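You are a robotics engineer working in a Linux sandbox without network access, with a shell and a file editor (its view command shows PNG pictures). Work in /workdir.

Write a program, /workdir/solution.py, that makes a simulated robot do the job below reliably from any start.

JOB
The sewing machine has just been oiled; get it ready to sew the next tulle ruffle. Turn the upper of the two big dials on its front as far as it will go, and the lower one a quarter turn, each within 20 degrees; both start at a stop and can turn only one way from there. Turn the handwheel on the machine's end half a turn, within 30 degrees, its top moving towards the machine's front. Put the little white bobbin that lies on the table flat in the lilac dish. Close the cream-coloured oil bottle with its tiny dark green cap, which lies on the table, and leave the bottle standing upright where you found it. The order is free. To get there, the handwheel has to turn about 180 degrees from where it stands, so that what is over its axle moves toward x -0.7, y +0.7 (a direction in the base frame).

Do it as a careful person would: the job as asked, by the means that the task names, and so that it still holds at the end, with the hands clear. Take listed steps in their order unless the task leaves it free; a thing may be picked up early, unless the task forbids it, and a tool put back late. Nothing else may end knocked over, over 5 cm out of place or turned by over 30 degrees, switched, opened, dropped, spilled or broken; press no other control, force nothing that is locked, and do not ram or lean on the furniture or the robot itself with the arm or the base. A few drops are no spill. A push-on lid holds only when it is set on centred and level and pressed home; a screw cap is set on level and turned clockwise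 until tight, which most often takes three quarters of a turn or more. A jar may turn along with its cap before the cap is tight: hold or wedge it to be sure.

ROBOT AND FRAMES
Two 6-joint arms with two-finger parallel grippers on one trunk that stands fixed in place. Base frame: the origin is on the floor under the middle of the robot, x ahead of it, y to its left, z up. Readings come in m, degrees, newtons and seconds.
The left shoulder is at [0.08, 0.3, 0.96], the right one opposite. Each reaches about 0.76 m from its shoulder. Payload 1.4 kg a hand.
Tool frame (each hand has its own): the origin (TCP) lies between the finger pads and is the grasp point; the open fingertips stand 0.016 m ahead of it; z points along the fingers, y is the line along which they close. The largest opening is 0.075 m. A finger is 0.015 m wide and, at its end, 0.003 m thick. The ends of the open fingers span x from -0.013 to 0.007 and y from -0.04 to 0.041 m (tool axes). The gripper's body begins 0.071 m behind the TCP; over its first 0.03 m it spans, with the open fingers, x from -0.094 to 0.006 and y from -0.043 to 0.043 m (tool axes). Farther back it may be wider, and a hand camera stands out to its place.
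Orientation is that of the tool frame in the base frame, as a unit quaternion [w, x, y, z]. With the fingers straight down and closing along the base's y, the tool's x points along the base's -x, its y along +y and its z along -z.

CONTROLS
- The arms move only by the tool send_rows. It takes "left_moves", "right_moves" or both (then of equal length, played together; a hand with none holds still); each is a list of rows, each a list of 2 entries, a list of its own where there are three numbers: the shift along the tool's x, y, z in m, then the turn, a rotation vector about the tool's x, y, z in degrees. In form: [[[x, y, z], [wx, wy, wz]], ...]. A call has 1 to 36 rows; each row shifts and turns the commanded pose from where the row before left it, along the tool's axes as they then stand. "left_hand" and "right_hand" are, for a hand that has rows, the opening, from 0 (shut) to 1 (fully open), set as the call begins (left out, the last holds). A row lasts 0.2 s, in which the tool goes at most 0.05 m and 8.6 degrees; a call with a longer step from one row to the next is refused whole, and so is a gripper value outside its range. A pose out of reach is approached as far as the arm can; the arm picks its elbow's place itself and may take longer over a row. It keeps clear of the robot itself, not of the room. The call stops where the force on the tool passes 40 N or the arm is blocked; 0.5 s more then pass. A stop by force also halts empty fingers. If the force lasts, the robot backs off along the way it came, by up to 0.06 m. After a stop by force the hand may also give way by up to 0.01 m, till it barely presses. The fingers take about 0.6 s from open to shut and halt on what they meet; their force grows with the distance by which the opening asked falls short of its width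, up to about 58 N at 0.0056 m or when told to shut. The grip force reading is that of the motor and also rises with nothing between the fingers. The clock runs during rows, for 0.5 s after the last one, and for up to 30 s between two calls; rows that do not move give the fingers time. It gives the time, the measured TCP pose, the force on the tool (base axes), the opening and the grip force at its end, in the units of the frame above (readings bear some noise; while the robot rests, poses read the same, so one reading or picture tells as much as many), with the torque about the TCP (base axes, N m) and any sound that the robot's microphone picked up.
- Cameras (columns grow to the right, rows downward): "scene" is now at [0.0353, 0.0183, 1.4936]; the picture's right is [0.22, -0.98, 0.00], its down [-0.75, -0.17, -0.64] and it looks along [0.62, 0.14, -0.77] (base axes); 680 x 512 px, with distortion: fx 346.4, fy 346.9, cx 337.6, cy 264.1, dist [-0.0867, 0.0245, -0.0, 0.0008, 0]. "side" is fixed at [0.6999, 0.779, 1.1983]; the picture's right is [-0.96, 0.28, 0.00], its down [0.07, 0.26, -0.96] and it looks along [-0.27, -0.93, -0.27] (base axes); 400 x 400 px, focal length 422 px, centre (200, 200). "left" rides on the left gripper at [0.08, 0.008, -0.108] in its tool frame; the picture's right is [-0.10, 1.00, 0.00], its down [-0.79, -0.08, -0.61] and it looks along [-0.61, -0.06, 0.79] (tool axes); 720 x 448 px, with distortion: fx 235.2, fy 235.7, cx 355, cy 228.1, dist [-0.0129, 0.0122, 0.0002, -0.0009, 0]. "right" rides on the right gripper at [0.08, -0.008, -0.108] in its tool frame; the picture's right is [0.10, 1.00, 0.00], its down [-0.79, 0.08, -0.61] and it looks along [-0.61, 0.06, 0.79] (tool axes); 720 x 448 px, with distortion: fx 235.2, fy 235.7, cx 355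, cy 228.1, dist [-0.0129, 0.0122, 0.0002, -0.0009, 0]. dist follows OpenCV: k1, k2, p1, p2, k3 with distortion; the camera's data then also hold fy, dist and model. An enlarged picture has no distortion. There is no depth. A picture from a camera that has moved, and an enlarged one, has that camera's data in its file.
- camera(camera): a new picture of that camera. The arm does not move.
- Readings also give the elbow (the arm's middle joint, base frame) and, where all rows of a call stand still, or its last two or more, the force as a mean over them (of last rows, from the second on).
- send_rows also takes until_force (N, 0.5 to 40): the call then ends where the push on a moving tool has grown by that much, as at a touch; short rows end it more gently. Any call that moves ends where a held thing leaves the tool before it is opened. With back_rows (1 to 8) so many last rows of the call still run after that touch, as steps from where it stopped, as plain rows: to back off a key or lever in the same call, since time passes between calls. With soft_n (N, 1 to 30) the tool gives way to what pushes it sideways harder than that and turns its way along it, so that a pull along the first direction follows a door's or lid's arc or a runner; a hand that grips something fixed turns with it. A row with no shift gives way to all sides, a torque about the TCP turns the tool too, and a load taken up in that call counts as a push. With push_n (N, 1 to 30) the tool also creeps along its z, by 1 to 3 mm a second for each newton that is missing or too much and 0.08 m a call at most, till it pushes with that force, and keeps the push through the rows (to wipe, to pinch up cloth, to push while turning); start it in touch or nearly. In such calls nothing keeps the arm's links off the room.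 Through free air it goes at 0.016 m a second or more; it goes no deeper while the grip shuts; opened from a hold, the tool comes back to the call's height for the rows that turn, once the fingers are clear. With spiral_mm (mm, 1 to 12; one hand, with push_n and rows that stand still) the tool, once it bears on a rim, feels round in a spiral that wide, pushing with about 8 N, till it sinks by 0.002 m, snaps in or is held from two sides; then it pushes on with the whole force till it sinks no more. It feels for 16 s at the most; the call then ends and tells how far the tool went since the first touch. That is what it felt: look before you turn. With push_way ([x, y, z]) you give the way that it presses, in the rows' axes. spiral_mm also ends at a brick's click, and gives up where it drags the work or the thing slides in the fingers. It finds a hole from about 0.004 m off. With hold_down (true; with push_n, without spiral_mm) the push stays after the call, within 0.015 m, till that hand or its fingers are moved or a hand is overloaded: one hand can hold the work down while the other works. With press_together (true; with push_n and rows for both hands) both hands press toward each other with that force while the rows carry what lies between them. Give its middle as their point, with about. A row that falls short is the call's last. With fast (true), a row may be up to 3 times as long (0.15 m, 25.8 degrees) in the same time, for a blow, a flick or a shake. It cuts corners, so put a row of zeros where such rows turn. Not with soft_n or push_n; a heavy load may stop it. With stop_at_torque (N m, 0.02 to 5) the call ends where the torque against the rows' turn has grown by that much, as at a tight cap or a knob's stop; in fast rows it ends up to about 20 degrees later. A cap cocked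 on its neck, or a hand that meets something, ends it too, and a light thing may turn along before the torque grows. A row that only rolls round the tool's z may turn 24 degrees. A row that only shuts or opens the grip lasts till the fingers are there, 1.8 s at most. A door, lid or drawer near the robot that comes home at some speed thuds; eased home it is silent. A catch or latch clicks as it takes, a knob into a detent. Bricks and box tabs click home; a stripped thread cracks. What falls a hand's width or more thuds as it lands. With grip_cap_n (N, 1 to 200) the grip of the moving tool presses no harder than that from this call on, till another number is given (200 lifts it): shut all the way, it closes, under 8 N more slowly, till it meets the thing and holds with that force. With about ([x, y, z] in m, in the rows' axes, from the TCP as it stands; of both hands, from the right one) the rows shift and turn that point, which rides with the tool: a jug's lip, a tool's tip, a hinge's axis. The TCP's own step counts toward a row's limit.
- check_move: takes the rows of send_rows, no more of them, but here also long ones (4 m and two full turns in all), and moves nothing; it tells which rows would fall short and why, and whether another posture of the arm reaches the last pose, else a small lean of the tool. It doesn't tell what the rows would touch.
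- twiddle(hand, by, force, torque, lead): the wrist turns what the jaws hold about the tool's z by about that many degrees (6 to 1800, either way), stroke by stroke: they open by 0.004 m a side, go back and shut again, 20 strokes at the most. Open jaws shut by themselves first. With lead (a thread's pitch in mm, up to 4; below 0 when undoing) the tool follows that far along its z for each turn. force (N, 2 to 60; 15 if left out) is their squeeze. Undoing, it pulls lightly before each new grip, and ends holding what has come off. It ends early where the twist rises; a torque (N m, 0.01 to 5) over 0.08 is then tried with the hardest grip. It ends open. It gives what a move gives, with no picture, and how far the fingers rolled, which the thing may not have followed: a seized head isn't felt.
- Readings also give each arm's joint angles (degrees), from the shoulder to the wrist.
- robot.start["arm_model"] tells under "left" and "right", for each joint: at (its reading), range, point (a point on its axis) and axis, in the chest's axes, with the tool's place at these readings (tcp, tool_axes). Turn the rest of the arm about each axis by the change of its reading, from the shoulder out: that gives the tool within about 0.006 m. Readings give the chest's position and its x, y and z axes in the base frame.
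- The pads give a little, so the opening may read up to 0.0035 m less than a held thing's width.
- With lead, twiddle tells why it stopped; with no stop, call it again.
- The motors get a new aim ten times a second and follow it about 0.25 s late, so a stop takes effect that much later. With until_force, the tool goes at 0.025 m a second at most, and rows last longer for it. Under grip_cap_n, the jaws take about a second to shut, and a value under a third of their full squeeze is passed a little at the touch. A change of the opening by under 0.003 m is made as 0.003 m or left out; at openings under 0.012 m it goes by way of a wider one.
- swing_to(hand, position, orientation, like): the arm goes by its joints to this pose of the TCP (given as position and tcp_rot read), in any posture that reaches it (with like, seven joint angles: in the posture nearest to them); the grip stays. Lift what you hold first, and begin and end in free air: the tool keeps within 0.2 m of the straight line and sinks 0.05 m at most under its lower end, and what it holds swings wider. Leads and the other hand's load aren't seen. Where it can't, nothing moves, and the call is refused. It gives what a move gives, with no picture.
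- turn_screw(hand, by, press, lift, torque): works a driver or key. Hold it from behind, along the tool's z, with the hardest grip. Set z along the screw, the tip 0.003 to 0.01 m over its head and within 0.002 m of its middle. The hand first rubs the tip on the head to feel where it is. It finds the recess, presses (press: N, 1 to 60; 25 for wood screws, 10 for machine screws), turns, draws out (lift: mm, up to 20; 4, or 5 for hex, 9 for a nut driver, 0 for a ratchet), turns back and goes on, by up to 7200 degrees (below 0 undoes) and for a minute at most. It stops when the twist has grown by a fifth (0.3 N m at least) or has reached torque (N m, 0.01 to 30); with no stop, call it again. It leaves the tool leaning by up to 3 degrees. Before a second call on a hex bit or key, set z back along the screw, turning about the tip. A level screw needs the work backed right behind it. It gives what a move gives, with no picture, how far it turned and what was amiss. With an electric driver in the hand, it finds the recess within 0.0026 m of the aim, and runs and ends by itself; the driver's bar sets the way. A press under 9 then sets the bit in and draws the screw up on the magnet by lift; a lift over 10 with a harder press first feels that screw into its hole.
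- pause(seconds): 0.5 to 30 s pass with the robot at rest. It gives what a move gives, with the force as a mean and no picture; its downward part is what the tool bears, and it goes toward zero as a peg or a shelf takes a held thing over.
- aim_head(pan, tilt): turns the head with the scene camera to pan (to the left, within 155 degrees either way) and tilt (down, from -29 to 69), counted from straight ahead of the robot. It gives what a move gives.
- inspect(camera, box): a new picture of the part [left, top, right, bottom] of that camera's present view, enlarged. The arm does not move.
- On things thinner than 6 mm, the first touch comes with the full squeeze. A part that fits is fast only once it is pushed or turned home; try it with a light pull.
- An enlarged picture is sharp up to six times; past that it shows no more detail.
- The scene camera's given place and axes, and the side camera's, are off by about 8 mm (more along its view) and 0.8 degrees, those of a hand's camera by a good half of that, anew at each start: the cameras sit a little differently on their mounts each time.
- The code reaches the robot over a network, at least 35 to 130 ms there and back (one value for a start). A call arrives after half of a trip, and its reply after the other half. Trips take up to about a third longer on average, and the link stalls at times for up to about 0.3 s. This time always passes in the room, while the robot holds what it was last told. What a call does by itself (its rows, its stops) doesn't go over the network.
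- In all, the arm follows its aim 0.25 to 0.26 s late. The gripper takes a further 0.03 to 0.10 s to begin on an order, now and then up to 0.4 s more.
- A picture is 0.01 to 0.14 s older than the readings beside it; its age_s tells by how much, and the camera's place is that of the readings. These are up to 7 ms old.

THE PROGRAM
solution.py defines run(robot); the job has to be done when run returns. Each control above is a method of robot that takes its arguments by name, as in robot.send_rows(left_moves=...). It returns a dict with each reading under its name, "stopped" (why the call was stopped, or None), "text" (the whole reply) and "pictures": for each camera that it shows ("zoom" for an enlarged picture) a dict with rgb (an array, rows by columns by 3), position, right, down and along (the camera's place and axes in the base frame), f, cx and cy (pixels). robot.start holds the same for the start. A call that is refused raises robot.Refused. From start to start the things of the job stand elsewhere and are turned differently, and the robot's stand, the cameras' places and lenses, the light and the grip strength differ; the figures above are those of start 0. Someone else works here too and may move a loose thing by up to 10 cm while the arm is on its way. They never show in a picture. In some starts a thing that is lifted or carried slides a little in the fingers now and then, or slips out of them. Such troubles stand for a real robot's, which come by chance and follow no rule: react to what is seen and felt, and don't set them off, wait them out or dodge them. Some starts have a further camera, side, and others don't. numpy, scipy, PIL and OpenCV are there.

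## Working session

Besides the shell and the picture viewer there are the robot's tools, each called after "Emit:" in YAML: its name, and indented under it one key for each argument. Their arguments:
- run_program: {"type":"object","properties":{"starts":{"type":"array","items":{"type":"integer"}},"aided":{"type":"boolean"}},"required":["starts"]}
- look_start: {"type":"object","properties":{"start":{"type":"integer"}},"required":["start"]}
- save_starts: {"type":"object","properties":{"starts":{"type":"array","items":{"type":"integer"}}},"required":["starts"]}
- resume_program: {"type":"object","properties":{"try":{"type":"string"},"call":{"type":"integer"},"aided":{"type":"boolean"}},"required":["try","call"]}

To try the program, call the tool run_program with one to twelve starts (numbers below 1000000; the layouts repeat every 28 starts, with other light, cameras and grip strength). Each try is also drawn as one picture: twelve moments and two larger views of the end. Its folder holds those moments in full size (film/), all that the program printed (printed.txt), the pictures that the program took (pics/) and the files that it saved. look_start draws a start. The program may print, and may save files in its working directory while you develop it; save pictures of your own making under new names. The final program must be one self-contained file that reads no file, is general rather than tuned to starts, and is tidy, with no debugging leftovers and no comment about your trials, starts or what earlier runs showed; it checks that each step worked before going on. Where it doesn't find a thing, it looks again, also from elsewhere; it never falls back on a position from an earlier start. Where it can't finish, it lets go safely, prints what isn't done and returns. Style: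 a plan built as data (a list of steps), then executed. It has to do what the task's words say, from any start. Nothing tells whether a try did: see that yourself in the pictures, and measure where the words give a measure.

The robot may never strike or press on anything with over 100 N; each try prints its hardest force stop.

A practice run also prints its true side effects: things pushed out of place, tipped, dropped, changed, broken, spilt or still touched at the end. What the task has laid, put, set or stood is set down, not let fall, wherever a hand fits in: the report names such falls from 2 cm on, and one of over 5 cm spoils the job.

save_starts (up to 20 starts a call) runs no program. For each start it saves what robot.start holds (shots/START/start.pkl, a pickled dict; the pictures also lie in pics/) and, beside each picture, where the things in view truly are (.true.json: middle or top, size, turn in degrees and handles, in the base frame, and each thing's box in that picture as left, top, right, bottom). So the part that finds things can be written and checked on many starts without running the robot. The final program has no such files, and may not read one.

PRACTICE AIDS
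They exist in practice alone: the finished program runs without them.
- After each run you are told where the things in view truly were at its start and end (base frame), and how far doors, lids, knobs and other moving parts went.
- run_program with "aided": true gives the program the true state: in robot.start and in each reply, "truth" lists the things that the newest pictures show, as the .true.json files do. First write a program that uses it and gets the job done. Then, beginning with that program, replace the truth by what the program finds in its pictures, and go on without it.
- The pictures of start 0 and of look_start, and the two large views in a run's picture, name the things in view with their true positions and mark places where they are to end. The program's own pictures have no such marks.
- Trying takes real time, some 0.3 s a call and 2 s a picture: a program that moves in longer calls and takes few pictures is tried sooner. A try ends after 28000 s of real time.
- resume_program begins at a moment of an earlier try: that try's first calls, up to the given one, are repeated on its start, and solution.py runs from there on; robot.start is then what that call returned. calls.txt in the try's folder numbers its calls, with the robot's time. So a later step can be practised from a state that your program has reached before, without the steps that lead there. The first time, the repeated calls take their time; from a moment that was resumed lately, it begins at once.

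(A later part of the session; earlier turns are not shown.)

```bash
cd /workdir && cat src/p6_bench.py src/p7_knobs.py
```

```text
# ---------------------------------------------------------------- the workbench

HEAD_POSES = [(5, 58), (15, 52), (-8, 52)]
TILES = grid([0.6, 0.3], [-0.12, 0.14, 0.38], [TABLE])
WOOD_VIEWS = {'left': [((0.42, 0.15, 0.95), -20, 60), ((0.36, 0.25, 0.95), 0, 60), ((0.46, 0.1, 0.97), -40, 70)],
              'right': [((0.42, 0.08, 0.95), 40, 60), ((0.36, 0.15, 0.95), 60, 60), ((0.46, 0.0, 0.97), 20, 70)]}
LOOKOUTS = {'left': [((0.52, 0.05, 0.95), -45, 65), ((0.3, 0.25, 0.95), -10, 80), ((0.4, -0.05, 0.97), -60, 70)],
            'right': [((0.58, -0.12, 0.95), 15, 55), ((0.32, 0.0, 0.95), 50, 80), ((0.45, -0.2, 0.97), 10, 70)]}


class Bench:
    """The robot and what it has seen and done. The head camera's view of the table is the common frame."""

    def __init__(self, robot):
        self.robot, self.room = robot, Room()
        self.arms = [Arm(robot, side) for side in PARKED]
        self.wide = self.reference = self.machine = None
        self.places, self.calibrations = {}, {}
        self.first_angles, self.angles, self.stopped = {}, {}, set()
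        self.cap_holds = False

    def glance(self, point=None, span=None):
        """A picture from the head, enlarged around a point if one is given."""
        if point is None:
            return View.of(self.robot.camera(camera='scene')['pictures']['scene'])
        view = View.of(self.robot.inspect(camera='scene', box=self.wide.box_around(point, span))['pictures']['zoom'])
        if self.reference:
            view.wood = self.reference.wood
        return view

    def park(self):
        """Fold the arms away, and return them to their calibration on the table."""
        for arm in self.arms:
            if np.abs(arm.joints - PARKED[arm.side]).max() > 10:
                self.room.travel(arm, PARKED[arm.side])
            arm.offset, arm.shift = self.calibrations.get(arm, (np.zeros(6), np.zeros(3)))

    def reachable(self, arm, points, axes, margin=0.015, width=None, touch=()):
        """Postures for an array of poses, and which of them are reached and clear."""
        joints, reached = arm.inverse(points, axes)
        return joints, reached & (self.room.clearance(arm, joints, width, touch) > margin)

    def visit(self, arm, points, axes):
        """Go to the first of some poses that is reached and clear."""
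        joints, usable = self.reachable(arm, points, axes)
        if not usable.any():
            raise Trouble(f'the {arm.side} arm has no room to work')
        self.room.travel(arm, joints.reshape(-1, 6)[usable.argmax()])

    def tour(self, arm, stations):
        """Take a hand to each of some stations that it can get to, and yield there."""
        for point, heading, dip in stations:
            with suppress(Trouble):
                self.visit(arm, point + np.array([[0.0], [0.04]]) * UP, pointing(heading, dip))
                yield

    def register(self, arm):
        """Calibrate an arm on the table's grain."""
        for _ in self.tour(arm, WOOD_VIEWS[arm.side]):
            view = arm.look()
            fitted = register(view, self.reference)
            if fitted:
                arm.calibrate(view, fitted)
                self.calibrations[arm] = arm.offset, arm.shift
                break
        log('register', arm.side, arm.offset.round(1), mm(arm.shift))
        self.park()

    def note(self, shape, foot):
        self.places[shape] = foot
        self.room.blocks[shape.name] = [post(foot, radius, height) for (radius, _), (_, height)
                                        in zip(shape.profile, shape.profile[1:])]

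    def spot(self, shape, view, look):
        """Search a view for a thing on the table, confirm it in a closer picture and note its place."""
        foot, score = search(view, shape)
        if score < 0.15:
            return False
        close = look(foot + shape.middle * UP, 0.04 + 3 * max(shape.radius, shape.middle))
        foot, _, match = trace(close, shape, foot, np.diag([0.01, 0.01, 0.0]))
        log('spot', shape.name, foot, score, match, keep_view(shape.name, close, foot=foot, axis=UP))
        if match < 0.45:
            return False
        self.note(shape, foot)
        return True

    def spot_from_head(self, shape):
        areas = [(self.places[shape], 0.35)] if shape in self.places else []
        areas += [(WORKSPACE, 0.6)] + [(tile, 0.36) for tile in TILES]
        return any(self.spot(shape, self.glance(*area), self.glance) for area in areas)

    def find(self, shape):
        """The place of a thing on the table, as the head sees it or else one of the hands."""
        if self.spot_from_head(shape):
            return self.places[shape]
        for arm in self.arms:
            found = any(self.spot(shape, arm.look(), arm.look) for _ in self.tour(arm, LOOKOUTS[arm.side]))
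            self.park()
            if found:
                return self.places[shape]
        raise Trouble(f'the {shape.name} is nowhere to be seen')

    def spot_machine(self, rough):
        """Fit the print on the machine's front near a rough frame, and note where the machine stands."""
        view = self.glance(rough.at([0.05, -0.03, 0.92]), 0.24)
        fitted, _, matches = fit_panel(view, rough, 0.012)
        log('machine', matches)
        if matches.min() < 0.6:
            return False
        axes = turn(UP, np.degrees(np.arctan2(fitted.axes[1, 0], fitted.axes[0, 0])))
        self.machine = Frame(view.at_height(view.project(fitted.at(PANEL)), PANEL[2]) - axes @ PANEL, axes)
        self.room.blocks.update(machine_blocks(self.machine))
        return True

    def find_machine(self, view):
        if self.machine and self.spot_machine(self.machine):
            return True
        rough, score = search_machine(view)
        return score > 0.1 and self.spot_machine(rough)

    def look_around(self):
        """Bring the obstacles up to date, and calibrate any arm that still needs it."""
        view = self.glance()
        self.find_machine(view)
        self.room.blocks['sprays'] = [block for frame in search_sprays(view, self.machine) for block in spray_blocks(frame)]
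        for shape in SAUCER, DISH, BOTTLE:
            if shape not in self.places or contrast(view, shape, self.places[shape]) < 0.3:
                self.spot(shape, view, self.glance)
        for arm in self.arms:
            if arm not in self.calibrations:
                self.register(arm)


def clear_view(bench):
    """Fold both arms out of the head's view and measure where the hand cameras sit."""
    for arm in bench.arms:
        arm.anchor()
        arm.slide(arm.point + 0.08 * UP, speed=0.2)
        for roll in (0, 40, -40):
            arm.follow(PARKED[arm.side] + [0, 0, 0, 0, 0, roll])
            error = fingertip_error(arm.look(arm.point + arm.axes @ FINGERTIP, 0.11), arm.point, arm.axes, arm.width)
            log('mount', error)
            if error is not None:
                arm.mount_error = error
                break


def survey(bench):
    """Measure the machine and the cloth before it."""
    for pan, tilt in HEAD_POSES:
        bench.robot.aim_head(pan=pan, tilt=tilt)
        bench.wide = bench.glance()
        if bench.find_machine(bench.wide):
            bench.reference = bench.glance(WORKSPACE, 0.55)
            bench.room.blocks['cloth'] = [Heap(bench.wide, bench.machine)]
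            return
    raise Trouble('the sewing machine is not recognised')


# ---------------------------------------------------------------- turning the knobs

STANDOFF = 0.035
SCALE_END = 180
PANEL_VIEWS = [(0.075, -45, 22), (0.09, -38, 15), (0.08, -32, 28)]


def grasps(machine, knob, cant, lean, spin):
    """Tool poses on a knob, canted towards one finger, leaning about the line between both and spun about its axle."""
    axis = machine.axes @ knob.axis
    square, pad = np.stack([UP, np.cross(UP, axis), -axis], 1), FINGERTIP / (1 if knob.ribbed else 2)
    tilted = turn([1, 0, 0], cant) @ turn([0, 1, 0], lean)
    axes = turn(axis, spin) @ square @ tilted
    sinks = knob.depth - np.abs(tilted[..., 2, :]) @ (FINGERTIP - pad + [0.007, knob.width / 2, 0])
    return machine.at(knob.centre) - sinks[..., None] * axis - axes @ pad, axes


def plan_stroke(bench, arm, knob, wanted):
    """The best single stroke towards a wanted turn: its worth, its degrees and the tool's poses along it.

    A rim can be taken anywhere and from the side. A rib is taken nearly square on, but lets the lean drift.
    """
    if knob.ribbed:
        options = grid([0, -4, 4, -8, 8, -11, 11], np.arange(-25, 26, 5), [0, -0.25, 0.25, -0.5, 0.5], [0, 180])
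    else:
        options = grid([0], np.arange(-70, 71, 10), [0], np.arange(0, 360, 5))
    cant, lean, drift, first = options.T[..., None]
    turns = np.arange(0, min(abs(wanted), 100) + 5, 5)
    leans = np.clip(lean + drift * turns, lean.min(), lean.max())
    angle, way = bench.angles.get(knob, 0.0), np.sign(wanted)
    settings = np.stack(np.broadcast_arrays(cant, 5 * np.round(leans / 5), angle + (first + way * turns) % 360), -1)
    distinct, index = np.unique(settings.reshape(-1, 3), axis=0, return_inverse=True)
    points, axes = grasps(bench.machine, knob, *distinct.T)
    free = bench.reachable(arm, points, axes, 0.007, knob.opening, (knob.name, 'machine'))[1]
    free &= bench.reachable(arm, points - STANDOFF * axes[..., 2], axes, 0.007, knob.opening, (knob.name,))[1]
    lengths = np.minimum(5 * np.cumprod(free[index.reshape(leans.shape)], 1).sum(1) - 5, abs(wanted))
    strains = options[:, :3] ** 2 @ [0.4, 0.025 if knob.ribbed else 0.005, 40]
    worths = np.where(lengths > 0, lengths + 100 - strains, 0)
    best = worths.argmax()
    path = np.linspace(0, lengths[best], len(turns))
    return worths[best], way * lengths[best], grasps(
        bench.machine, knob, cant[best], np.interp(path, turns, leans[best]), angle + first[best] + way * path)


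def sight_panel(bench, arm):
    """Calibrate an arm on the print around the dials."""
    machine = bench.machine
    for _ in bench.tour(arm, [(machine.at(PANEL + [back, 0, 0]), heading, dip) for back, heading, dip in PANEL_VIEWS]):
        for reach in (0.025, 0.008, 0.008):
            view = arm.look(machine.at(PANEL), 0.2)
            seen, _, matches = fit_panel(view, machine, reach)
            rotation = machine.axes @ seen.axes.T
            shift = machine.origin + rotation @ (view.position - seen.origin) - view.position
            log('panel', matches.round(2), mm(shift), rotation_vector(rotation).round(1), arm.offset.round(1), mm(arm.shift))
            if matches.min() < 0.6:
                break
            arm.calibrate(view, view.moved(shift, rotation))
            if np.linalg.norm(shift) < 0.004:
                return
    raise Trouble(f'the {arm.side} camera does not recognise the print around the dials')


def trace_wheel(view, machine, reach):
    """How far from its expected place a view shows the handwheel, or None if its outline is not recognised."""
    centre, axis = machine.at(HANDWHEEL.centre), machine.axes @ HANDWHEEL.axis
    seen, _, match = trace(view, WHEEL_RIM, centre, reach * view.towards(centre), axis, 2)
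    log('wheel', mm((seen - centre) @ machine.axes), match, keep_view('wheel', view, seen=seen, axis=axis))
    return seen - centre if match > 0.35 else None


def sight_wheel(bench, arm):
    """Calibrate an arm on the handwheel's outline."""
    view = arm.look(bench.machine.at(HANDWHEEL.centre - 0.015 * HANDWHEEL.axis), 0.13)
    shift = trace_wheel(view, bench.machine, 0.025)
    if shift is None:
        raise Trouble('the outline of the handwheel is not recognised')
    arm.calibrate(view, view.moved(-shift, np.eye(3)))


def face_knob(bench, knob, degrees):
    """Bring a hand that can turn a knob before it, and calibrate it there."""
    for arm in sorted(bench.arms, key=lambda arm: -plan_stroke(bench, arm, knob, degrees)[0]):
        try:
            arm.grip(FULL_OPENING)
            if knob in DIALS:
                sight_panel(bench, arm)
            else:
                axes = np.array([pointing(heading, dip) for heading in (15, 0, 30, -15, -30) for dip in (20, 35)])
                bench.visit(arm, bench.machine.at(knob.centre) - np.array([[[0.09]], [[0.12]]]) * axes[..., 2], axes)
                sight_wheel(bench, arm)
            if plan_stroke(bench, arm, knob, degrees)[0]:
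                return arm
        except Trouble as trouble:
            print(f'{knob.name}: {trouble}')
        bench.park()
    raise Trouble(f'no hand can take the {knob.name}')


def read_angle(machine, knob, look):
    """A knob's angle in a new picture, or None if the ink on it is not recognised."""
    if knob is HANDWHEEL:
        view = look(machine.at(knob.centre - 0.01 * knob.axis), 0.12)
        shift = trace_wheel(view, machine, 0.02)
        if shift is None:
            return None
        angle, margin = read_knob(view, Frame(machine.origin + shift, machine.axes), knob, 0.001)
        log('read', knob.name, angle, margin, keep_view('read', view))
        return angle if margin > 0.3 else None
    _, angles, matches = fit_panel(look(machine.at(PANEL), 0.22), machine, 0.005)
    log('read', angles, matches)
    return angles[DIALS.index(knob)] if min(matches[0], matches[1 + DIALS.index(knob)]) > 0.6 else None


def measure_knob(bench, knob):
    """How far a knob has been turned, as the head sees it or else a hand."""
    angle = read_angle(bench.machine, knob, bench.glance)
    if angle is None:
        angle = read_angle(bench.machine, knob, face_knob(bench, knob, 30).look)
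        bench.park()
    if angle is None:
        raise Trouble(f'the {knob.name} cannot be read')
    expected = bench.angles.get(knob, 0.0)
    bench.angles[knob] = expected + wrap(angle - expected)
    return bench.angles[knob] - bench.first_angles.setdefault(knob, bench.angles[knob])


def stroke(bench, arm, knob, degrees, points, axes):
    """Take hold of a knob, turn it through some poses and let go; returns whether the turn went through."""
    point, facing = points[0], axes[0]
    arm.grip(knob.opening)
    bench.room.travel(arm, arm.inverse(point - STANDOFF * facing[:, 2], facing)[0])
    if knob is HANDWHEEL:
        sight_wheel(bench, arm)
    arm.slide(point - 0.7 * STANDOFF * facing[:, 2], facing, 0.04)
    log(' before', mm(arm.settle(point - 0.7 * STANDOFF * facing[:, 2], 0.0015, 4) @ facing))
    try:
        for beyond in (0.0, 0.003, 0.006, 0.009):
            arm.slide(point + beyond * facing[:, 2], facing, 0.03)
            log(' in', mm((arm.point - point) @ facing), arm.read('wrist_force'))
            if not knob.ribbed or (arm.point - point) @ facing[:, 2] < beyond - 0.0035:
                break
        arm.grip(0, 25)
        log(' grip', arm.width, mm((arm.point - point) @ facing), arm.read('wrist_force'))
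        if abs(arm.width - knob.width) > 0.004:
            raise Trouble(f'the fingers have missed the {knob.name}')
        path = arm.trail(points + arm.point - point + 0.001 * knob.ribbed * facing[:, 2], arm.axes @ facing.T @ axes)
        bench.angles[knob] += degrees
        with suppress(Stopped):
            arm.follow(path, 0.1, **({'stop_at_torque': 0.4} if knob in DIALS else {}))
            return True
        return False
    finally:
        log(' turned', degrees, rotation_vector(arm.axes @ facing.T) @ bench.machine.axes @ knob.axis, arm.width, mm((arm.point - points[-1]) @ arm.axes), arm.read('wrist_force'))
        arm.grip(knob.opening)
        arm.slide(arm.point - STANDOFF * arm.axes[:, 2])


def turn_knob(bench, knob, degrees, tolerance=6):
    """Turn a knob, stroke by stroke, till it stands at some degrees from where it was found."""
    goal = bench.first_angles[knob] + degrees
    arm = face_knob(bench, knob, goal - bench.angles[knob])
    while abs(goal - bench.angles[knob]) > tolerance / 2:
        worth, part, poses = plan_stroke(bench, arm, knob, goal - bench.angles[knob])
        log(knob.name, arm.side, worth, part, (bench.machine.axes @ knob.axis) @ poses[1][0], (bench.machine.axes @ knob.axis) @ poses[1][-1])
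        if not worth:
            raise Trouble(f'the {arm.side} hand cannot take the {knob.name} as it stands')
        if not stroke(bench, arm, knob, part, *poses):
            return


def is_turned(bench, knob, degrees, tolerance):
    return abs(measure_knob(bench, knob) - degrees) <= tolerance


def turn_to_stop(bench, dial):
    """Turn a dial a little past the end of its scale, or past where it stands, so that it meets its stop."""
    turn_knob(bench, dial, max(SCALE_END, bench.angles[dial] - bench.first_angles[dial]) + 14)


def is_at_stop(bench, dial):
    """Whether a dial shows the end of its scale and has stayed behind the hand that would turn it farther."""
    asked = bench.angles.get(dial, 0.0)
    turned = measure_knob(bench, dial)
    if turned < SCALE_END - 8:
        bench.stopped.discard(dial)
    elif asked - bench.angles[dial] > 7:
        bench.stopped.add(dial)
    return dial in bench.stopped
```

```bash
cd /workdir && cat src/p8_things.py src/x_util.py
```

```text
# ---------------------------------------------------------------- carrying small things

HOVER = 0.07
SEATS = {DISH: 0.004, BOTTLE: 0.1255}
DIPS = {BOBBIN: (90, 80, 70, 55), CAP: (45, 50, 55, 60, 70, 80, 35)}


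@dataclass
class Pinch:
    """A way to take or leave a thing: the tool's axes, the step back from it, and how good that is."""
    arm: Arm
    dip: float
    axes: np.ndarray
    back: np.ndarray
    worth: float


def pinch_point(axes, foot):
    """Where the tool stands when the fingers' ends are around an upright thing, level with its foot."""
    level = np.abs(axes[..., 2, 0])
    tip = FINGERTIP + (0.005 * level - 0.001)[..., None] * [1, 0, 0]
    return foot - apply(axes, tip) + ((0.007 - tip[..., 0]) * level)[..., None] * UP


def opening_for(shape):
    return 2 * shape.radius + 0.014


def plan_pinch(bench, arm, dip, shape, foot, ground, hover=HOVER, slants=(0.0,)):
    """The roomiest heading for pinching a thing that stands on some ground, in full view of the hand camera."""
    axes = turn(UP, np.arange(-120, 121, 5)) @ pointing(0, dip)
    backs = hover * unit([(1 - slant) * UP - slant * axes[:, :, 2] for slant in slants])
    points = pinch_point(axes, foot + 0.002 * UP) + np.linspace(0, 1, 4)[:, None, None, None] * backs
    joints, reached = arm.inverse(points, axes)
    touch = (shape.name, ground, 'table')
    gaps = bench.room.clearance(arm, joints, opening_for(shape), touch).min(0)
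    sights = np.linspace(foot + 0.002 * UP, points + axes @ arm.mount.position, 12)
    usable = reached.all(0) & (bench.room.distance(sights, touch).min((0, 1)) > 0.004)
    strain = np.sum((joints[0, ..., 3:] - [0, 90, 0]) ** 2, -1) / 5e6 + 0.002 * ~arm.allowed(joints, -6).all(0)
    worth = np.where(usable, np.minimum(gaps, 0.025) - strain - 0.003 * np.array(slants)[:, None], -1)
    best = np.unravel_index(worth.argmax(), worth.shape)
    return Pinch(arm, dip, axes[best[1]], backs[best], worth[best])


def plan_carry(bench, shape, holder):
    """The best pinch for picking a thing up, among those that can also set it into its holder."""
    seat, plans = bench.places[holder] + SEATS[holder] * UP, []
    for dip in DIPS[shape]:
        for arm in bench.arms:
            take = plan_pinch(bench, arm, dip, shape, bench.places[shape], 'table', slants=(0.0, 0.5, 1.0))
            leave = plan_pinch(bench, arm, dip, shape, seat, holder.name, 0.05)
            plans.append(replace(take, worth=min(take.worth, leave.worth) + 0.05 * (take.worth + leave.worth)))
        best = max(plans, key=lambda plan: plan.worth)
        if best.worth > 0.018:
            break
    if best.worth < -0.003:
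        raise Trouble(f'no hand has room to take the {shape.name}')
    return best


def hover_at(bench, pinch, point):
    joints, _ = pinch.arm.inverse(point + pinch.back, pinch.axes)
    bench.room.travel(pinch.arm, joints)


def sight(arm, shape, foot, reach, **options):
    """Where a standing thing is, as measured by a hand camera within reach of where it is expected."""
    top = shape.profile[-1][1]
    focus = foot + max(top - 0.03, top / 2) * UP
    view = arm.look(focus, 2 * reach + 3.5 * shape.radius)
    freedom = view.towards(focus) * [[reach], [reach], [0.015]]
    seen, axis, match = trace(view, shape, foot, freedom, tilt=2 * (shape is BOTTLE), **options)
    log('  fit', shape.name, mm(seen + SEATS.get(shape, 0.0) * (axis - UP) - foot), match, keep_view(shape.name, view, foot=seen, axis=axis))
    if match < 0.38:
        raise Trouble(f'the {shape.name} is not where it was')
    return seen + SEATS.get(shape, 0.0) * (axis - UP)


def close_in(pinch, shape, foot, rise):
    """Bring the open fingers around a thing, some way above its foot, measuring it on the way; returns its foot."""
    arm, axes = pinch.arm, pinch.axes
    foot = sight(arm, shape, foot, 0.025)
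    above = shape.profile[-1][1] * UP
    arm.slide(pinch_point(axes, foot) + above + 0.15 * pinch.back, axes, 0.05)
    foot = sight(arm, shape, foot, 0.012)
    arm.settle(pinch_point(axes, foot) + above, 0.0015)
    arm.slide(pinch_point(axes, foot) + rise * UP, axes, 0.02)
    log(' low', mm(arm.point - pinch_point(axes, foot) - rise * UP))
    log(' settled', mm(arm.settle(pinch_point(axes, foot) + rise * UP, 0.0015)), arm.read('wrist_force'))
    return sight(arm, shape, foot, 0.008)


class Load:
    """A thing in the fingers, with its foot and its axis in the tool's axes."""

    def __init__(self, arm, shape, foot):
        self.arm, self.shape = arm, shape
        self.foot, self.axis = ((foot - arm.point) @ arm.axes) * [1, 0, 1], UP @ arm.axes

    @property
    def held(self):
        return 1.1 * self.shape.radius < self.arm.width < 2.2 * self.shape.radius

    def check(self):
        if not self.held:
            raise Trouble(f'the {self.shape.name} is not in the fingers')

    def remeasure(self):
        """Look whether the thing has slid in the fingers."""
        self.check()
        point, axes = self.arm.point, self.arm.axes
        foot, axis = point + axes @ self.foot, axes @ self.axis
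        view = self.arm.look(foot + self.shape.middle * axis, 0.05)
        seen, _, match = trace(view, self.shape, foot, view.towards(foot) * [[0.003], [0.008], [0.0003]], axis)
        log(' held', mm(self.foot), mm((seen - point) @ axes), self.arm.width, match, keep_view(self.shape.name, view, foot=seen, axis=axis))
        if match > 0.3:
            self.foot = (seen - point) @ axes

    def tool_point(self, foot, axes):
        return foot - axes @ self.foot

    def release(self, back):
        self.arm.grip(opening_for(self.shape) - 0.004)
        self.arm.slide(self.arm.point + back, speed=0.05)


def approach(bench, load, dip, holder):
    """Carry a load to above its holder, following that if it has been moved; returns the pinch and the holder's foot."""
    for _ in range(3):
        seat = bench.places[holder] + SEATS[holder] * UP
        pinch = plan_pinch(bench, load.arm, dip, load.shape, seat, holder.name, 0.05)
        if pinch.worth < -0.005:
            break
        hover_at(bench, pinch, load.tool_point(seat, pinch.axes))
        load.check()
        with suppress(Trouble):
            return pinch, sight(load.arm, holder, bench.places[holder], 0.025)
        if not bench.spot_from_head(holder):
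            break
    raise Trouble(f'the {holder.name} is out of sight or out of reach')


def set_into(bench, load, dip, holder):
    """Lower a load onto its seat in a holder and let go."""
    arm, height = load.arm, SEATS[holder] * UP
    pinch, foot = approach(bench, load, dip, holder)
    for _ in range(3):
        arm.slide(load.tool_point(foot + height + 0.022 * UP, pinch.axes), pinch.axes, 0.04)
        load.remeasure()
        foot = sight(arm, holder, foot, 0.012)
        log(' over', mm(arm.settle(load.tool_point(foot + height + 0.016 * UP, pinch.axes))), truth_now(arm, *CN))
        arm.slide(load.tool_point(foot + height, pinch.axes), pinch.axes, 0.015)
        arm.grip(0)
        load.remeasure()
        foot = sight(arm, holder, foot, 0.012, hidden=lambda points: points[:, 2] > foot[2] + 0.12)
        miss = arm.point - load.tool_point(foot + height, arm.axes)
        log(' down', mm(miss), arm.read('wrist_force'), truth_now(arm, *CN))
        if np.linalg.norm(miss[:2]) < 0.006 and miss[2] < 0.005:
            return load.release(pinch.back)
    raise Trouble(f'the {load.shape.name} does not go down onto the {holder.name}')


def carry(bench, shape, holder):
    """Pick a thing up from the table and set it into a holder, or else put it back."""
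    bench.find(holder)
    bench.find(shape)
    pinch = plan_carry(bench, shape, holder)
    arm = pinch.arm
    log('carry', shape.name, arm.side, pinch.dip, pinch.worth, pinch.axes[:, 0], pinch.back)
    arm.grip(opening_for(shape))
    hover_at(bench, pinch, pinch_point(pinch.axes, bench.places[shape]))
    foot = close_in(pinch, shape, bench.places[shape], 0.002)
    arm.grip(0, 12)
    load = Load(arm, shape, foot)
    del bench.room.blocks[shape.name]
    try:
        arm.slide(arm.point + pinch.back)
        load.check()
        set_into(bench, load, pinch.dip, holder)
    finally:
        if load.held:
            hover_at(bench, pinch, load.tool_point(foot, pinch.axes))
            arm.slide(load.tool_point(foot, pinch.axes), pinch.axes, 0.03)
            load.release(pinch.back)


def is_seated(bench, shape, holder):
    """Whether the head sees a thing sitting upright on its seat in a holder."""
    seat = bench.find(holder) + SEATS[holder] * UP
    view = bench.glance(seat + shape.middle * UP, 0.09)
    foot, _, match = trace(view, shape, seat, np.diag([1, 1, 0]) * (0.016 if holder is DISH else 0.004))
    log('seated', shape.name, mm(foot - seat), match, keep_view(shape.name, view, foot=foot, axis=UP))
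    return match > 0.5


def press_cap(bench):
    """Take the cap from above, press it home, and see that it lifts the bottle with it."""
    seat = bench.places[BOTTLE] + SEATS[BOTTLE] * UP
    pinches = [plan_pinch(bench, arm, dip, CAP, seat + 0.004 * UP, BOTTLE.name, 0.028)
               for arm in bench.arms for dip in (90, 85, 80, 75, 70)]
    pinch = max(pinches, key=lambda pinch: min(pinch.worth, 0.012) + pinch.dip / 2000 + pinch.worth / 10)
    if pinch.worth < 0.002:
        raise Trouble('no hand can get above the bottle')
    arm = pinch.arm
    log('press', arm.side, pinch.dip, pinch.worth, pinch.axes[:, 0])
    arm.grip(opening_for(CAP))
    hover_at(bench, pinch, pinch_point(pinch.axes, seat + 0.004 * UP))
    foot = close_in(pinch, CAP, seat, 0.006)
    arm.grip(0, 30)
    load, rest = Load(arm, CAP, foot), arm.point
    try:
        load.check()
        for force in (8, 16, 24, 30, 15, 0):
            joints = arm.trail([np.r_[rest[:2], arm.point[2]]], [pinch.axes])[0]
            arm.steer([arm.bearing(joints, -force * UP, FINGERTIP)], 0.03)
            log(' push', force, mm(arm.point - rest), arm.read('wrist_force'), arm.width)
        heights = []
        for lift in (0.0, 0.009):
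            arm.slide(rest + lift * UP, pinch.axes, 0.02)
            arm.settle(rest + lift * UP, 0.002)
            bottle = sight(arm, BOTTLE, foot + (lift / 2 - SEATS[BOTTLE]) * UP, 0.012,
                           hidden=lambda points: points[:, 2] > foot[2] - 0.004)
            heights.append([arm.point[2], bottle[2]])
            log(' lift', mm(arm.point - rest), bottle, truth_now(arm, *CN))
        hand, bottle = np.diff(heights, axis=0)[0]
        bench.cap_holds = bottle > 0.6 * hand > 0.003
    finally:
        arm.slide(rest, pinch.axes, 0.015)
        log(' back', mm(arm.settle(rest - 0.001 * UP, 0.002, 3)))
        load.release(0.7 * pinch.back)


def close_bottle(bench):
    if not is_seated(bench, CAP, BOTTLE):
        carry(bench, CAP, BOTTLE)
        bench.park()
    press_cap(bench)


def is_closed(bench):
    return bench.cap_holds and is_seated(bench, CAP, BOTTLE)
np.set_printoptions(precision=4,suppress=True,linewidth=200)
KN=('stitch length dial','stitch pattern dial','handwheel','starch spray bottle')
def truth_now(A,*names):
    if 'truth' not in A.robot.start: return ''
    T=A.robot.camera(camera='scene').get('truth',[])
    return [t['now'] if 'now' in t else (t['centre'],t['yaw'],t['tilt']) for n in names for t in T if t['name']==n and 'top' not in t]
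import pickle
_D={}
def keep(k,v,A=None,**kw):
    _D[k]=dict(view={a:getattr(v,a) for a in View.__dataclass_fields__},**kw)
    if A: _D[k].update(point=A.point,axes=A.axes,width=A.width,joints=A.joints,offset=A.offset,mount_error=A.mount_error)
    pickle.dump(_D,open('data.pkl','wb'));return v
def mm(x): return (np.asarray(x)*1000).round(1)
CN=('oil bottle cap','machine oil bottle')
_LOG=[];_cmd=Arm.command
def _logged(self,aims,opening=None,**o):
    a0,m0=self.aim.copy(),self.motors
    try: _cmd(self,aims,opening,**o)
    finally:
        _LOG.append((self.side,a0,m0,np.array(aims),self.motors,self.read('wrist_force')));pickle.dump(_LOG,open('log.pkl','wb'))
        extra={k:v for k,v in self.reading.items() if 'sound' in k.lower() and v}
        if extra or 'click' in self.reading['text'] or 'thud' in self.reading['text'] or 'crack' in self.reading['text']: log('SOUND',extra,[l for l in self.reading['text'].split('\n') if any(w in l for w in('click','thud','crack','sound'))])
Arm.command=_logged
def revive(robot,s):
    import types
    st=pickle.load(open(f'/workdir/shots/{s}/start.pkl','rb'));b=Bench(types.SimpleNamespace(start=st));b.robot=robot
    for A in b.arms: A.robot,A.reading=robot,robot.start;A.anchor()
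    return b
def log(*a): print(*[np.round(x,3 if isinstance(x,float) else 4) if isinstance(x,(float,np.ndarray,np.floating)) else x for x in a])
def keep_view(k,v,A=None,**kw):
    k='%02d_%s'%(len(_D),k.replace(' ','_'));_D[k]=dict(view={a:getattr(v,a) for a in View.__dataclass_fields__},**kw)
    pickle.dump({k:_D[k]},open(k+'.pkl','wb'));_D[k]=None;return k
import builtins,atexit
_F=open('log.txt','w')
def print(*a,**k): builtins.print(*a,**k);builtins.print(*a,file=_F,flush=True)
def log(*a): builtins.print(*[np.round(x,3 if isinstance(x,float) else 4) if isinstance(x,(float,np.ndarray,np.floating)) else x for x in a],file=_F,flush=True)
```

Emit:
run_program:
  starts: [112,114,115]

```text
start 112: the program ran to its end; ended at 504 s after 283 calls; force stops 0; side effects: none; picture: runs/026_start112/film.png
truly, at the start (base frame, m): stitch length dial middle [0.772, 0.103, 0.971], turned to 0.0 degrees (shut 0.0, open 180.0); stitch pattern dial middle [0.77, 0.101, 0.873], turned to 0.0 degrees (shut 0.0, open 180.0); handwheel middle [0.769, -0.012, 0.964], turned to 0.0 degrees (shut 0.0, open 360.0); wound bobbin middle [0.441, 0.151, 0.756], turned -2.0 degrees; lilac dish top [0.396, 0.071, 0.754], turned -142.0 degrees; machine oil bottle middle [0.493, -0.135, 0.818], turned 40.0 degrees; starch spray bottle middle [0.627, -0.172, 0.865], turned 173.0 degrees; lilac dish middle [0.396, 0.071, 0.761], turned -142.0 degrees; starch spray trigger middle [0.63, -0.15, 0.94], turned to -0.0 degrees (shut 0.0, open 22.0); gathered tulle ruffle middle [0.681, 0.338, 0.78], its own corners [[0.586, 0.308, 0.751], [0.715, 0.427, 0.786], [0.722, 0.435, 0.812], [0.605, 0.328, 0.816]], 44% lying open; starch spray bottle middle [0.709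, -0.169, 0.865], turned 177.0 degrees; starch spray trigger middle [0.71, -0.148, 0.94], turned to -0.0 degrees (shut 0.0, open 22.0); sewing machine plug middle [0.272, 0.06, 0.668], turned -45.0 degrees; oil bottle cap middle [0.665, -0.085, 0.757], turned -135.0 degrees; flowered saucer middle [0.639, 0.029, 0.764], turned -135.0 degrees; power switch middle [0.746, 0.027, 0.861], turned to 14.0 degrees (shut -14.0, open 14.0)
truly, at the end (base frame, m): stitch length dial middle [0.772, 0.103, 0.971], turned to 179.8 degrees (shut 0.0, open 180.0); stitch pattern dial middle [0.77, 0.101, 0.873], turned to 90.1 degrees (shut 0.0, open 180.0); handwheel middle [0.769, -0.012, 0.964], turned to 183.2 degrees (shut 0.0, open 360.0); wound bobbin middle [0.393, 0.072, 0.76], turned -9.0 degrees; lilac dish top [0.396, 0.071, 0.754], turned -142.0 degrees; machine oil bottle middle [0.49, -0.138, 0.818], turned 41.0 degrees; oil bottle cap middle [0.49, -0.138, 0.883], turned -95.0 degrees; starch spray trigger middle [0.63, -0.15, 0.94], turned to -0.0 degrees (shut 0.0, open 22.0); starch spray bottle middle [0.627, -0.172, 0.865], turned 173.0 degrees; starch spray trigger middle [0.71, -0.148, 0.94], turned to -0.0 degrees (shut 0.0, open 22.0); starch spray bottle middle [0.709, -0.169, 0.865], turned 177.0 degrees; tulle roll middle [0.615, -0.742, 1.22], turned -135.0 degrees
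truly, parts that move: stitch length dial turns from 0 (shut) to 180 (open) degrees: 0 at the start, 0 to 179.8 on the way, 179.8 at the end; stitch pattern dial turns from 0 (shut) to 180 (open) degrees: 0 at the start, 0 to 90.4 on the way, 90.1 at the end; handwheel turns from 0 (shut) to 360 (open) degrees: 0 at the start, -0.5 to 183.2 on the way, 183.2 at the end; starch spray trigger turns from 0 (shut) to 22 (open) degrees: -0 at the start, -0 to -0 on the way, -0 at the end; starch spray trigger turns from 0 (shut) to 22 (open) degrees: -0 at the start, -0 to -0 on the way, -0 at the end; power switch turns from -14 (shut) to 14 (open) degrees: 14 at the start, 14 to 14 on the way, 14 at the end; bobbin winder slides from 0 (shut) to 8 (open) mm: 0 at the start, 0 to 0 on the way, 0 at the end; speed slider slides from 22 (shut) to 44 (open) mm: 22 at the start, 22 to 22 on the way, 22 at the end

start 114: the program ran to its end; ended at 788 s after 508 calls; force stops 1, the hardest at 92 N; side effects: lilac dish was pushed out of place; picture: runs/026_start114/film.png
truly, at the start (base frame, m): stitch length dial middle [0.772, 0.103, 0.971], turned to 0.0 degrees (shut 0.0, open 180.0); stitch pattern dial middle [0.77, 0.101, 0.873], turned to 0.0 degrees (shut 0.0, open 180.0); handwheel middle [0.769, -0.012, 0.964], turned to 0.0 degrees (shut 0.0, open 360.0); wound bobbin middle [0.337, 0.033, 0.756], turned -56.0 degrees; lilac dish top [0.459, 0.156, 0.754], turned 53.0 degrees; machine oil bottle middle [0.4, -0.037, 0.818], turned -63.0 degrees; lilac dish middle [0.459, 0.156, 0.761], turned 53.0 degrees; starch spray bottle middle [0.627, -0.172, 0.865], turned 173.0 degrees; starch spray trigger middle [0.63, -0.15, 0.94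], turned to -0.0 degrees (shut 0.0, open 22.0); gathered tulle ruffle middle [0.681, 0.338, 0.78], its own corners [[0.586, 0.308, 0.751], [0.715, 0.427, 0.786], [0.722, 0.435, 0.812], [0.605, 0.328, 0.816]], 44% lying open; starch spray bottle middle [0.709, -0.169, 0.865], turned 177.0 degrees; starch spray trigger middle [0.71, -0.148, 0.94], turned to -0.0 degrees (shut 0.0, open 22.0); sewing machine plug middle [0.272, 0.06, 0.668], turned -45.0 degrees; oil bottle cap middle [0.665, -0.085, 0.757], turned -135.0 degrees; flowered saucer middle [0.639, 0.029, 0.764], turned -135.0 degrees; power switch middle [0.746, 0.027, 0.861], turned to 14.0 degrees (shut -14.0, open 14.0)
truly, at the end (base frame, m): stitch length dial middle [0.772, 0.103, 0.971], turned to 180.0 degrees (shut 0.0, open 180.0); stitch pattern dial middle [0.77, 0.101, 0.873], turned to 87.3 degrees (shut 0.0, open 180.0); handwheel middle [0.769, -0.012, 0.964], turned to 177.3 degrees (shut 0.0, open 360.0); wound bobbin middle [0.402, 0.104, 0.76], turned -135.0 degrees; lilac dish top [0.407, 0.099, 0.754], turned 86.0 degrees; machine oil bottle middle [0.399, -0.037, 0.818], turned -63.0 degrees; starch spray trigger middle [0.63, -0.15, 0.94], turned to -0.0 degrees (shut 0.0, open 22.0); starch spray bottle middle [0.627, -0.172, 0.865], turned 173.0 degrees; oil bottle cap middle [0.399, -0.037, 0.883], turned -92.0 degrees; starch spray trigger middle [0.71, -0.148, 0.94], turned to -0.0 degrees (shut 0.0, open 22.0); starch spray bottle middle [0.709, -0.169, 0.865], turned 177.0 degrees; tulle roll middle [0.615, -0.742, 1.22], turned -135.0 degrees
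truly, parts that move: stitch length dial turns from 0 (shut) to 180 (open) degrees: 0 at the start, 0 to 180 on the way, 180 at the end; stitch pattern dial turns from 0 (shut) to 180 (open) degrees: 0 at the start, 0 to 87.3 on the way, 87.3 at the end; handwheel turns from 0 (shut) to 360 (open) degrees: 0 at the start, -0.1 to 177.3 on the way, 177.3 at the end; starch spray trigger turns from 0 (shut) to 22 (open) degrees: -0 at the start, -0 to -0 on the way, -0 at the end; starch spray trigger turns from 0 (shut) to 22 (open) degrees: -0 at the start, -0 to -0 on the way, -0 at the end; power switch turns from -14 (shut) to 14 (open) degrees: 14 at the start, 14 to 14 on the way, 14 at the end; starch spray trigger turns from 0 (shut) to 22 (open) degrees: -0 at the start, -0 to -0 on the way, -0 at the end; bobbin winder slides from 0 (shut) to 8 (open) mm: 0 at the start, 0 to 0 on the way, 0 at the end
lay the bobbin in the dish: the bobbin does not go down onto the dish
lay the bobbin in the dish: the bobbin does not go down onto the dish
lay the bobbin in the dish: the bobbin does not go down onto the dish
lay the bobbin in the dish: the left arm was stopped (stopped in row 2 (left hand): the force on the tool passed its limit at 92 N (the readings are from after the stop); the commanded pose is now the measured one)

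start 115: the program ran to its end; ended at 472 s after 284 calls; force stops 0; side effects: none; picture: runs/026_start115/film.png
truly, at the start (base frame, m): stitch length dial middle [0.772, 0.103, 0.971], turned to 0.0 degrees (shut 0.0, open 180.0); stitch pattern dial middle [0.77, 0.101, 0.873], turned to 0.0 degrees (shut 0.0, open 180.0); handwheel middle [0.769, -0.012, 0.964], turned to 0.0 degrees (shut 0.0, open 360.0); wound bobbin middle [0.322, 0.012, 0.756], turned -113.0 degrees; lilac dish top [0.374, 0.144, 0.754], turned 171.0 degrees; machine oil bottle middle [0.395, -0.03, 0.818], turned -123.0 degrees; lilac dish middle [0.374, 0.144, 0.761], turned 171.0 degrees; starch spray bottle middle [0.627, -0.172, 0.865], turned 173.0 degrees; starch spray trigger middle [0.63, -0.15, 0.94], turned to -0.0 degrees (shut 0.0, open 22.0); gathered tulle ruffle middle [0.681, 0.338, 0.78], its own corners [[0.586, 0.308, 0.751], [0.715, 0.427, 0.786], [0.722, 0.435, 0.812], [0.605, 0.328, 0.816]], 44% lying open; starch spray bottle middle [0.709, -0.169, 0.865], turned 177.0 degrees; starch spray trigger middle [0.71, -0.148, 0.94], turned to -0.0 degrees (shut 0.0, open 22.0); sewing machine plug middle [0.272, 0.06, 0.668], turned -45.0 degrees; oil bottle cap middle [0.665, -0.085, 0.757], turned -135.0 degrees; flowered saucer middle [0.639, 0.029, 0.764], turned -135.0 degrees; power switch middle [0.746, 0.027, 0.861], turned to 14.0 degrees (shut -14.0, open 14.0)
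truly, at the end (base frame, m): stitch length dial middle [0.772, 0.103, 0.971], turned to 179.7 degrees (shut 0.0, open 180.0); stitch pattern dial middle [0.77, 0.101, 0.873], turned to 90.2 degrees (shut 0.0, open 180.0); handwheel middle [0.769, -0.012, 0.964], turned to 179.1 degrees (shut 0.0, open 360.0); wound bobbin middle [0.369, 0.142, 0.76], turned 94.0 degrees; lilac dish top [0.374, 0.144, 0.754], turned 169.0 degrees; machine oil bottle middle [0.392, -0.029, 0.818], turned -124.0 degrees; starch spray trigger middle [0.63, -0.15, 0.94], turned to -0.0 degrees (shut 0.0, open 22.0); starch spray bottle middle [0.627, -0.172, 0.865], turned 173.0 degrees; starch spray trigger middle [0.71, -0.148, 0.94], turned to -0.0 degrees (shut 0.0, open 22.0); oil bottle cap middle [0.392, -0.029, 0.883], turned -86.0 degrees; starch spray bottle middle [0.709, -0.169, 0.865], turned 177.0 degrees; tulle roll middle [0.615, -0.742, 1.22], turned -135.0 degrees
truly, parts that move: stitch length dial turns from 0 (shut) to 180 (open) degrees: 0 at the start, 0 to 179.7 on the way, 179.7 at the end; stitch pattern dial turns from 0 (shut) to 180 (open) degrees: 0 at the start, 0 to 90.6 on the way, 90.2 at the end; handwheel turns from 0 (shut) to 360 (open) degrees: 0 at the start, -0.6 to 179.1 on the way, 179.1 at the end; starch spray trigger turns from 0 (shut) to 22 (open) degrees: -0 at the start, -0 to -0 on the way, -0 at the end; starch spray trigger turns from 0 (shut) to 22 (open) degrees: -0 at the start, -0 to -0 on the way, -0 at the end; power switch turns from -14 (shut) to 14 (open) degrees: 14 at the start, 14 to 14 on the way, 14 at the end; bobbin winder slides from 0 (shut) to 8 (open) mm: 0 at the start, 0 to 0 on the way, 0 at the end; winder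 shaft turns from 0 (shut) to 360 (open) degrees: -0 at the start, -0 to -0 on the way, -0 at the end
```

```bash
cd /workdir && sed -n '/carry bobbin/,$p' runs/026_start114/log.txt | cut -c1-150 | head -120
```

```text
carry bobbin left 90 0.026 [-0.866 -0.5   -0.   ] [0.   0.   0.07]
  fit bobbin [-2.9 -1.8  0.5] 0.883 17_bobbin
  fit bobbin [ 0.5 -0.3 -0.6] 0.799 18_bobbin
 low [12.2 -0.6 -2.2]
 settled [ 4.5 -3.3  1.4] [-1.4  2.6  7.3]
  fit bobbin [-0.5 -0.1 -0.7] 0.746 19_bobbin
  fit dish [-1.3  3.8  1.4] 0.678 20_dish
 held [-2.7 -0.  16.8] [-3.7 -0.4 16.5] 0.02 0.498 21_bobbin
  fit dish [ 0.3 -0.3 -1.8] 0.63 22_dish
 over [0.7 0.3 0.2] 
 held [-3.7 -0.4 16.5] [-3.3 -0.4 16.5] 0.02 0.455 23_bobbin
  fit dish [ 0.3  0.8 -0.6] 0.651 24_dish
 down [11.   2.4  0.3] [-0.2 -0.4  7. ] 
 held [-3.3 -0.4 16.5] [-3.5 -0.3 16.4] 0.02 0.529 25_bobbin
  fit dish [0.7 0.2 1.3] 0.607 26_dish
 over [0.7 0.1 0.5] 
 held [-3.5 -0.3 16.4] [-3.4 -0.2 16.4] 0.02 0.443 27_bobbin
  fit dish [ 0.1  0.8 -1.3] 0.649 28_dish
 down [10.9  2.   0.3] [-4.   0.4  7.7] 
 held [-3.4 -0.2 16.4] [-3.4 -0.3 16.7] 0.02 0.492 29_bobbin
  fit dish [0.3 0.3 1. ] 0.628 30_dish
 over [-0.4 -0.6  0.6] 
 held [-3.4 -0.3 16.7] [-3.5 -0.4 16.8] 0.02 0.454 31_bobbin
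  fit dish [ 0.2  0.3 -1. ] 0.623 32_dish
 down [ 8.8  2.7 -0.1] [ 2.9 -1.1  7.8] 
lay the bobbin in the dish: the bobbin does not go down onto the dish
machine [0.9915 0.971  0.9825]
spot dish [0.459  0.1307 0.75  ] 0.94 0.877 33_dish
spot dish [0.4591 0.1305 0.75  ] 0.972 0.881 34_dish
seated bobbin [-11.1  16.1   0. ] 0.184 35_bobbin
spot dish [0.4591 0.1305 0.75  ] 0.975 0.879 36_dish
spot bobbin [0.3513 0.0454 0.75  ] 0.886 0.841 37_bobbin
carry bobbin left 90 0.026 [-0.8192 -0.5736 -0.    ] [0.   0.   0.07]
  fit bobbin [-2.5 -1.6  0.2] 0.883 38_bobbin
  fit bobbin [ 0.4 -0.3 -0.7] 0.796 39_bobbin
 low [ 6.  -0.1 -2.1]
 settled [ 0.4 -1.3  1.3] [ 2.  -0.1  3.3]
  fit bobbin [-1.9  0.9  0.1] 0.752 40_bobbin
  fit dish [-0.9  3.7  1.2] 0.676 41_dish
 held [-0.3 -0.  16.5] [-1.3 -0.3 17.4] 0.02 0.495 42_bobbin
  fit dish [ 0.1 -0.2 -1. ] 0.689 43_dish
 over [-0.1 -0.  -0. ] 
 held [-1.3 -0.3 17.4] [ 0.4 -0.2 17.1] 0.019 0.35 44_bobbin
  fit dish [ 0.4  0.3 -0.8] 0.667 45_dish
 down [ 8.4  4.1 -0.4] [ 0.5 -2.3  7. ] 
 held [ 0.4 -0.2 17.1] [ 0.3 -0.3 16.6] 0.019 0.461 46_bobbin
  fit dish [0.7 1.1 1.1] 0.64 47_dish
 over [ 0.1 -0.7  0.1] 
 held [ 0.3 -0.3 16.6] [ 1.7 -0.1 17.2] 0.019 0.302 48_bobbin
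  fit dish [ 1.   0.4 -0.7] 0.658 49_dish
 down [ 8.4  3.  -0.3] [-5.7  1.9  6.2] 
 held [ 1.7 -0.1 17.2] [ 1.6 -0.4 17.4] 0.019 0.444 50_bobbin
  fit dish [2.2 1.  1.1] 0.635 51_dish
 over [ 0.2 -0.8 -0.2] 
 held [ 1.6 -0.4 17.4] [ 1.5 -0.3 17.5] 0.019 0.299 52_bobbin
  fit dish [ 2.1  1.  -0.8] 0.638 53_dish
 down [ 8.7  3.7 -0.5] [-6.8  1.   5.7] 
lay the bobbin in the dish: the bobbin does not go down onto the dish
machine [1.     0.971  0.9825]
spot dish [0.4173 0.0924 0.75  ] 0.98 0.865 54_dish
spot dish [0.4173 0.0924 0.75  ] 0.972 0.861 55_dish
seated bobbin [-11.8  15.8   0. ] 0.195 56_bobbin
spot dish [0.4173 0.0924 0.75  ] 0.967 0.863 57_dish
spot bobbin [0.3572 0.0549 0.75  ] 0.943 0.846 58_bobbin
carry bobbin left 90 0.02 [-0.866 -0.5   -0.   ] [0.   0.   0.07]
  fit bobbin [-2.5 -1.4  0.4] 0.878 59_bobbin
  fit bobbin [ 0.6 -0.2 -0.7] 0.804 60_bobbin
 low [ 9.9 -0.4 -2.1]
 settled [ 3.1 -1.8  0.9] [4.6 0.  3.1]
  fit bobbin [-2.8  0.6 -0.3] 0.74 61_bobbin
  fit dish [-1.   3.   1.6] 0.65 62_dish
 held [-11.7  -0.   16.8] [-10.6  -0.8  18.3] 0.019 0.416 63_bobbin
  fit dish [ 0.2 -0.1 -0.6] 0.604 64_dish
 over [-0.  -0.8 -0.3] 
 held [-10.6  -0.8  18.3] [-10.7  -0.6  18. ] 0.019 0.373 65_bobbin
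  fit dish [-0.3  1.3 -1.7] 0.542 66_dish
 down [11.2  2.  -1.1] [ 0.2 -1.8  7.8] 
 held [-10.7  -0.6  18. ] [-10.5  -0.9  17.8] 0.019 0.471 67_bobbin
  fit dish [-1.3 -0.3  1.6] 0.553 68_dish
 over [0.7 0.  0.5] 
 held [-10.5  -0.9  17.8] [-10.2  -1.   18.2] 0.019 0.431 69_bobbin
  fit dish [ 0.7  1.2 -1.7] 0.571 70_dish
 down [ 6.2  1.7 -1.5] [-0.7  0.   9.1] 
 held [-10.2  -1.   18.2] [-10.6  -0.4  17.7] 0.019 0.441 71_bobbin
  fit dish [0.6 0.7 1.7] 0.542 72_dish
 over [-0.1  0.8 -0.3] 
 held [-10.6  -0.4  17.7] [-10.3  -0.8  17.9] 0.019 0.397 73_bobbin
  fit dish [ 0.3 -0.  -2.2] 0.574 74_dish
 down [ 9.8  0.9 -0.5] [-0.7 -0.5  8.6] 
lay the bobbin in the dish: the bobbin does not go down onto the dish
machine [1.     0.9855 0.9825]
spot dish [0.4099 0.1048 0.75  ] 0.974 0.87 75_dish
seated bobbin [-12.1  15.7   0. ] 0.214 76_bobbin
spot dish [0.4099 0.1047 0.75  ] 0.984 0.871 77_dish
spot bobbin [0.3662 0.059  0.75  ] 0.931 0.828 78_bobbin
carry bobbin left 80 0.02 [-0.6964 -0.6964 -0.1736] [0.   0.   0.07]
  fit bobbin [-2.  -1.3 -0.5] 0.844 79_bobbin
  fit bobbin [ 0.3 -0.5 -0.3] 0.761 80_bobbin
 low [ 7.8 -2.6  7.8]
lay the bobbin in the dish: the left arm was stopped (stopped in row 2 (left hand): the force on the tool passed its limit at 92 N (the readings are f
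machine [1.     0.9855 0.9825]
spot dish [0.4099 0.1047 0.75  ] 0.985 0.871 81_dish
seated bobbin [-11.9  16.1   0. ] 0.187 82_bobbin
machine [1.     0.9855 0.9825]
spot oil bottle [ 0.4024 -0.0311  0.75  ] 0.886 0.768 83_oil_bottle
seated cap [-5.1  2.8  0. ] 0.274 84_cap
spot oil bottle [ 0.4024 -0.0311  0.75  ] 0.892 0.776 85_oil_bottle
spot cap [ 0.6655 -0.0786  0.75  ] 0.729 0.698 86_cap
carry cap right 45 0.006 [-0.683   0.183  -0.7071] [-0.0478  0.0128  0.0495]
  fit cap [ 3.8 -3.7 -2.1] 0.875 87_cap
  fit cap [-0.3  0.6  0.5] 0.855 88_cap
 low [1.4 0.7 6.6]
 settled [ 0.   0.5 -0.5] [-5.7 -2.1  0.9]
  fit cap [-1.1  2.   0.3] 0.81 89_cap
  fit oil bottle [-0.3 -0.2  0.3] 0.834 90_oil_bottle
 held [ 7.1  0.  17.3] [ 6.   1.2 18.4] 0.011 0.598 91_cap
  fit oil bottle [-0.6 -0.3 -0.9] 0.796 92_oil_bottle
 over [ 0.1 -0.4 -0.5] 
 held [ 6.   1.2 18.4] [ 5.9  0.8 17.8] 0.011 0.566 93_cap
  fit oil bottle [ 1.3 -1.2 -0.2] 0.845 94_oil_bottle
```

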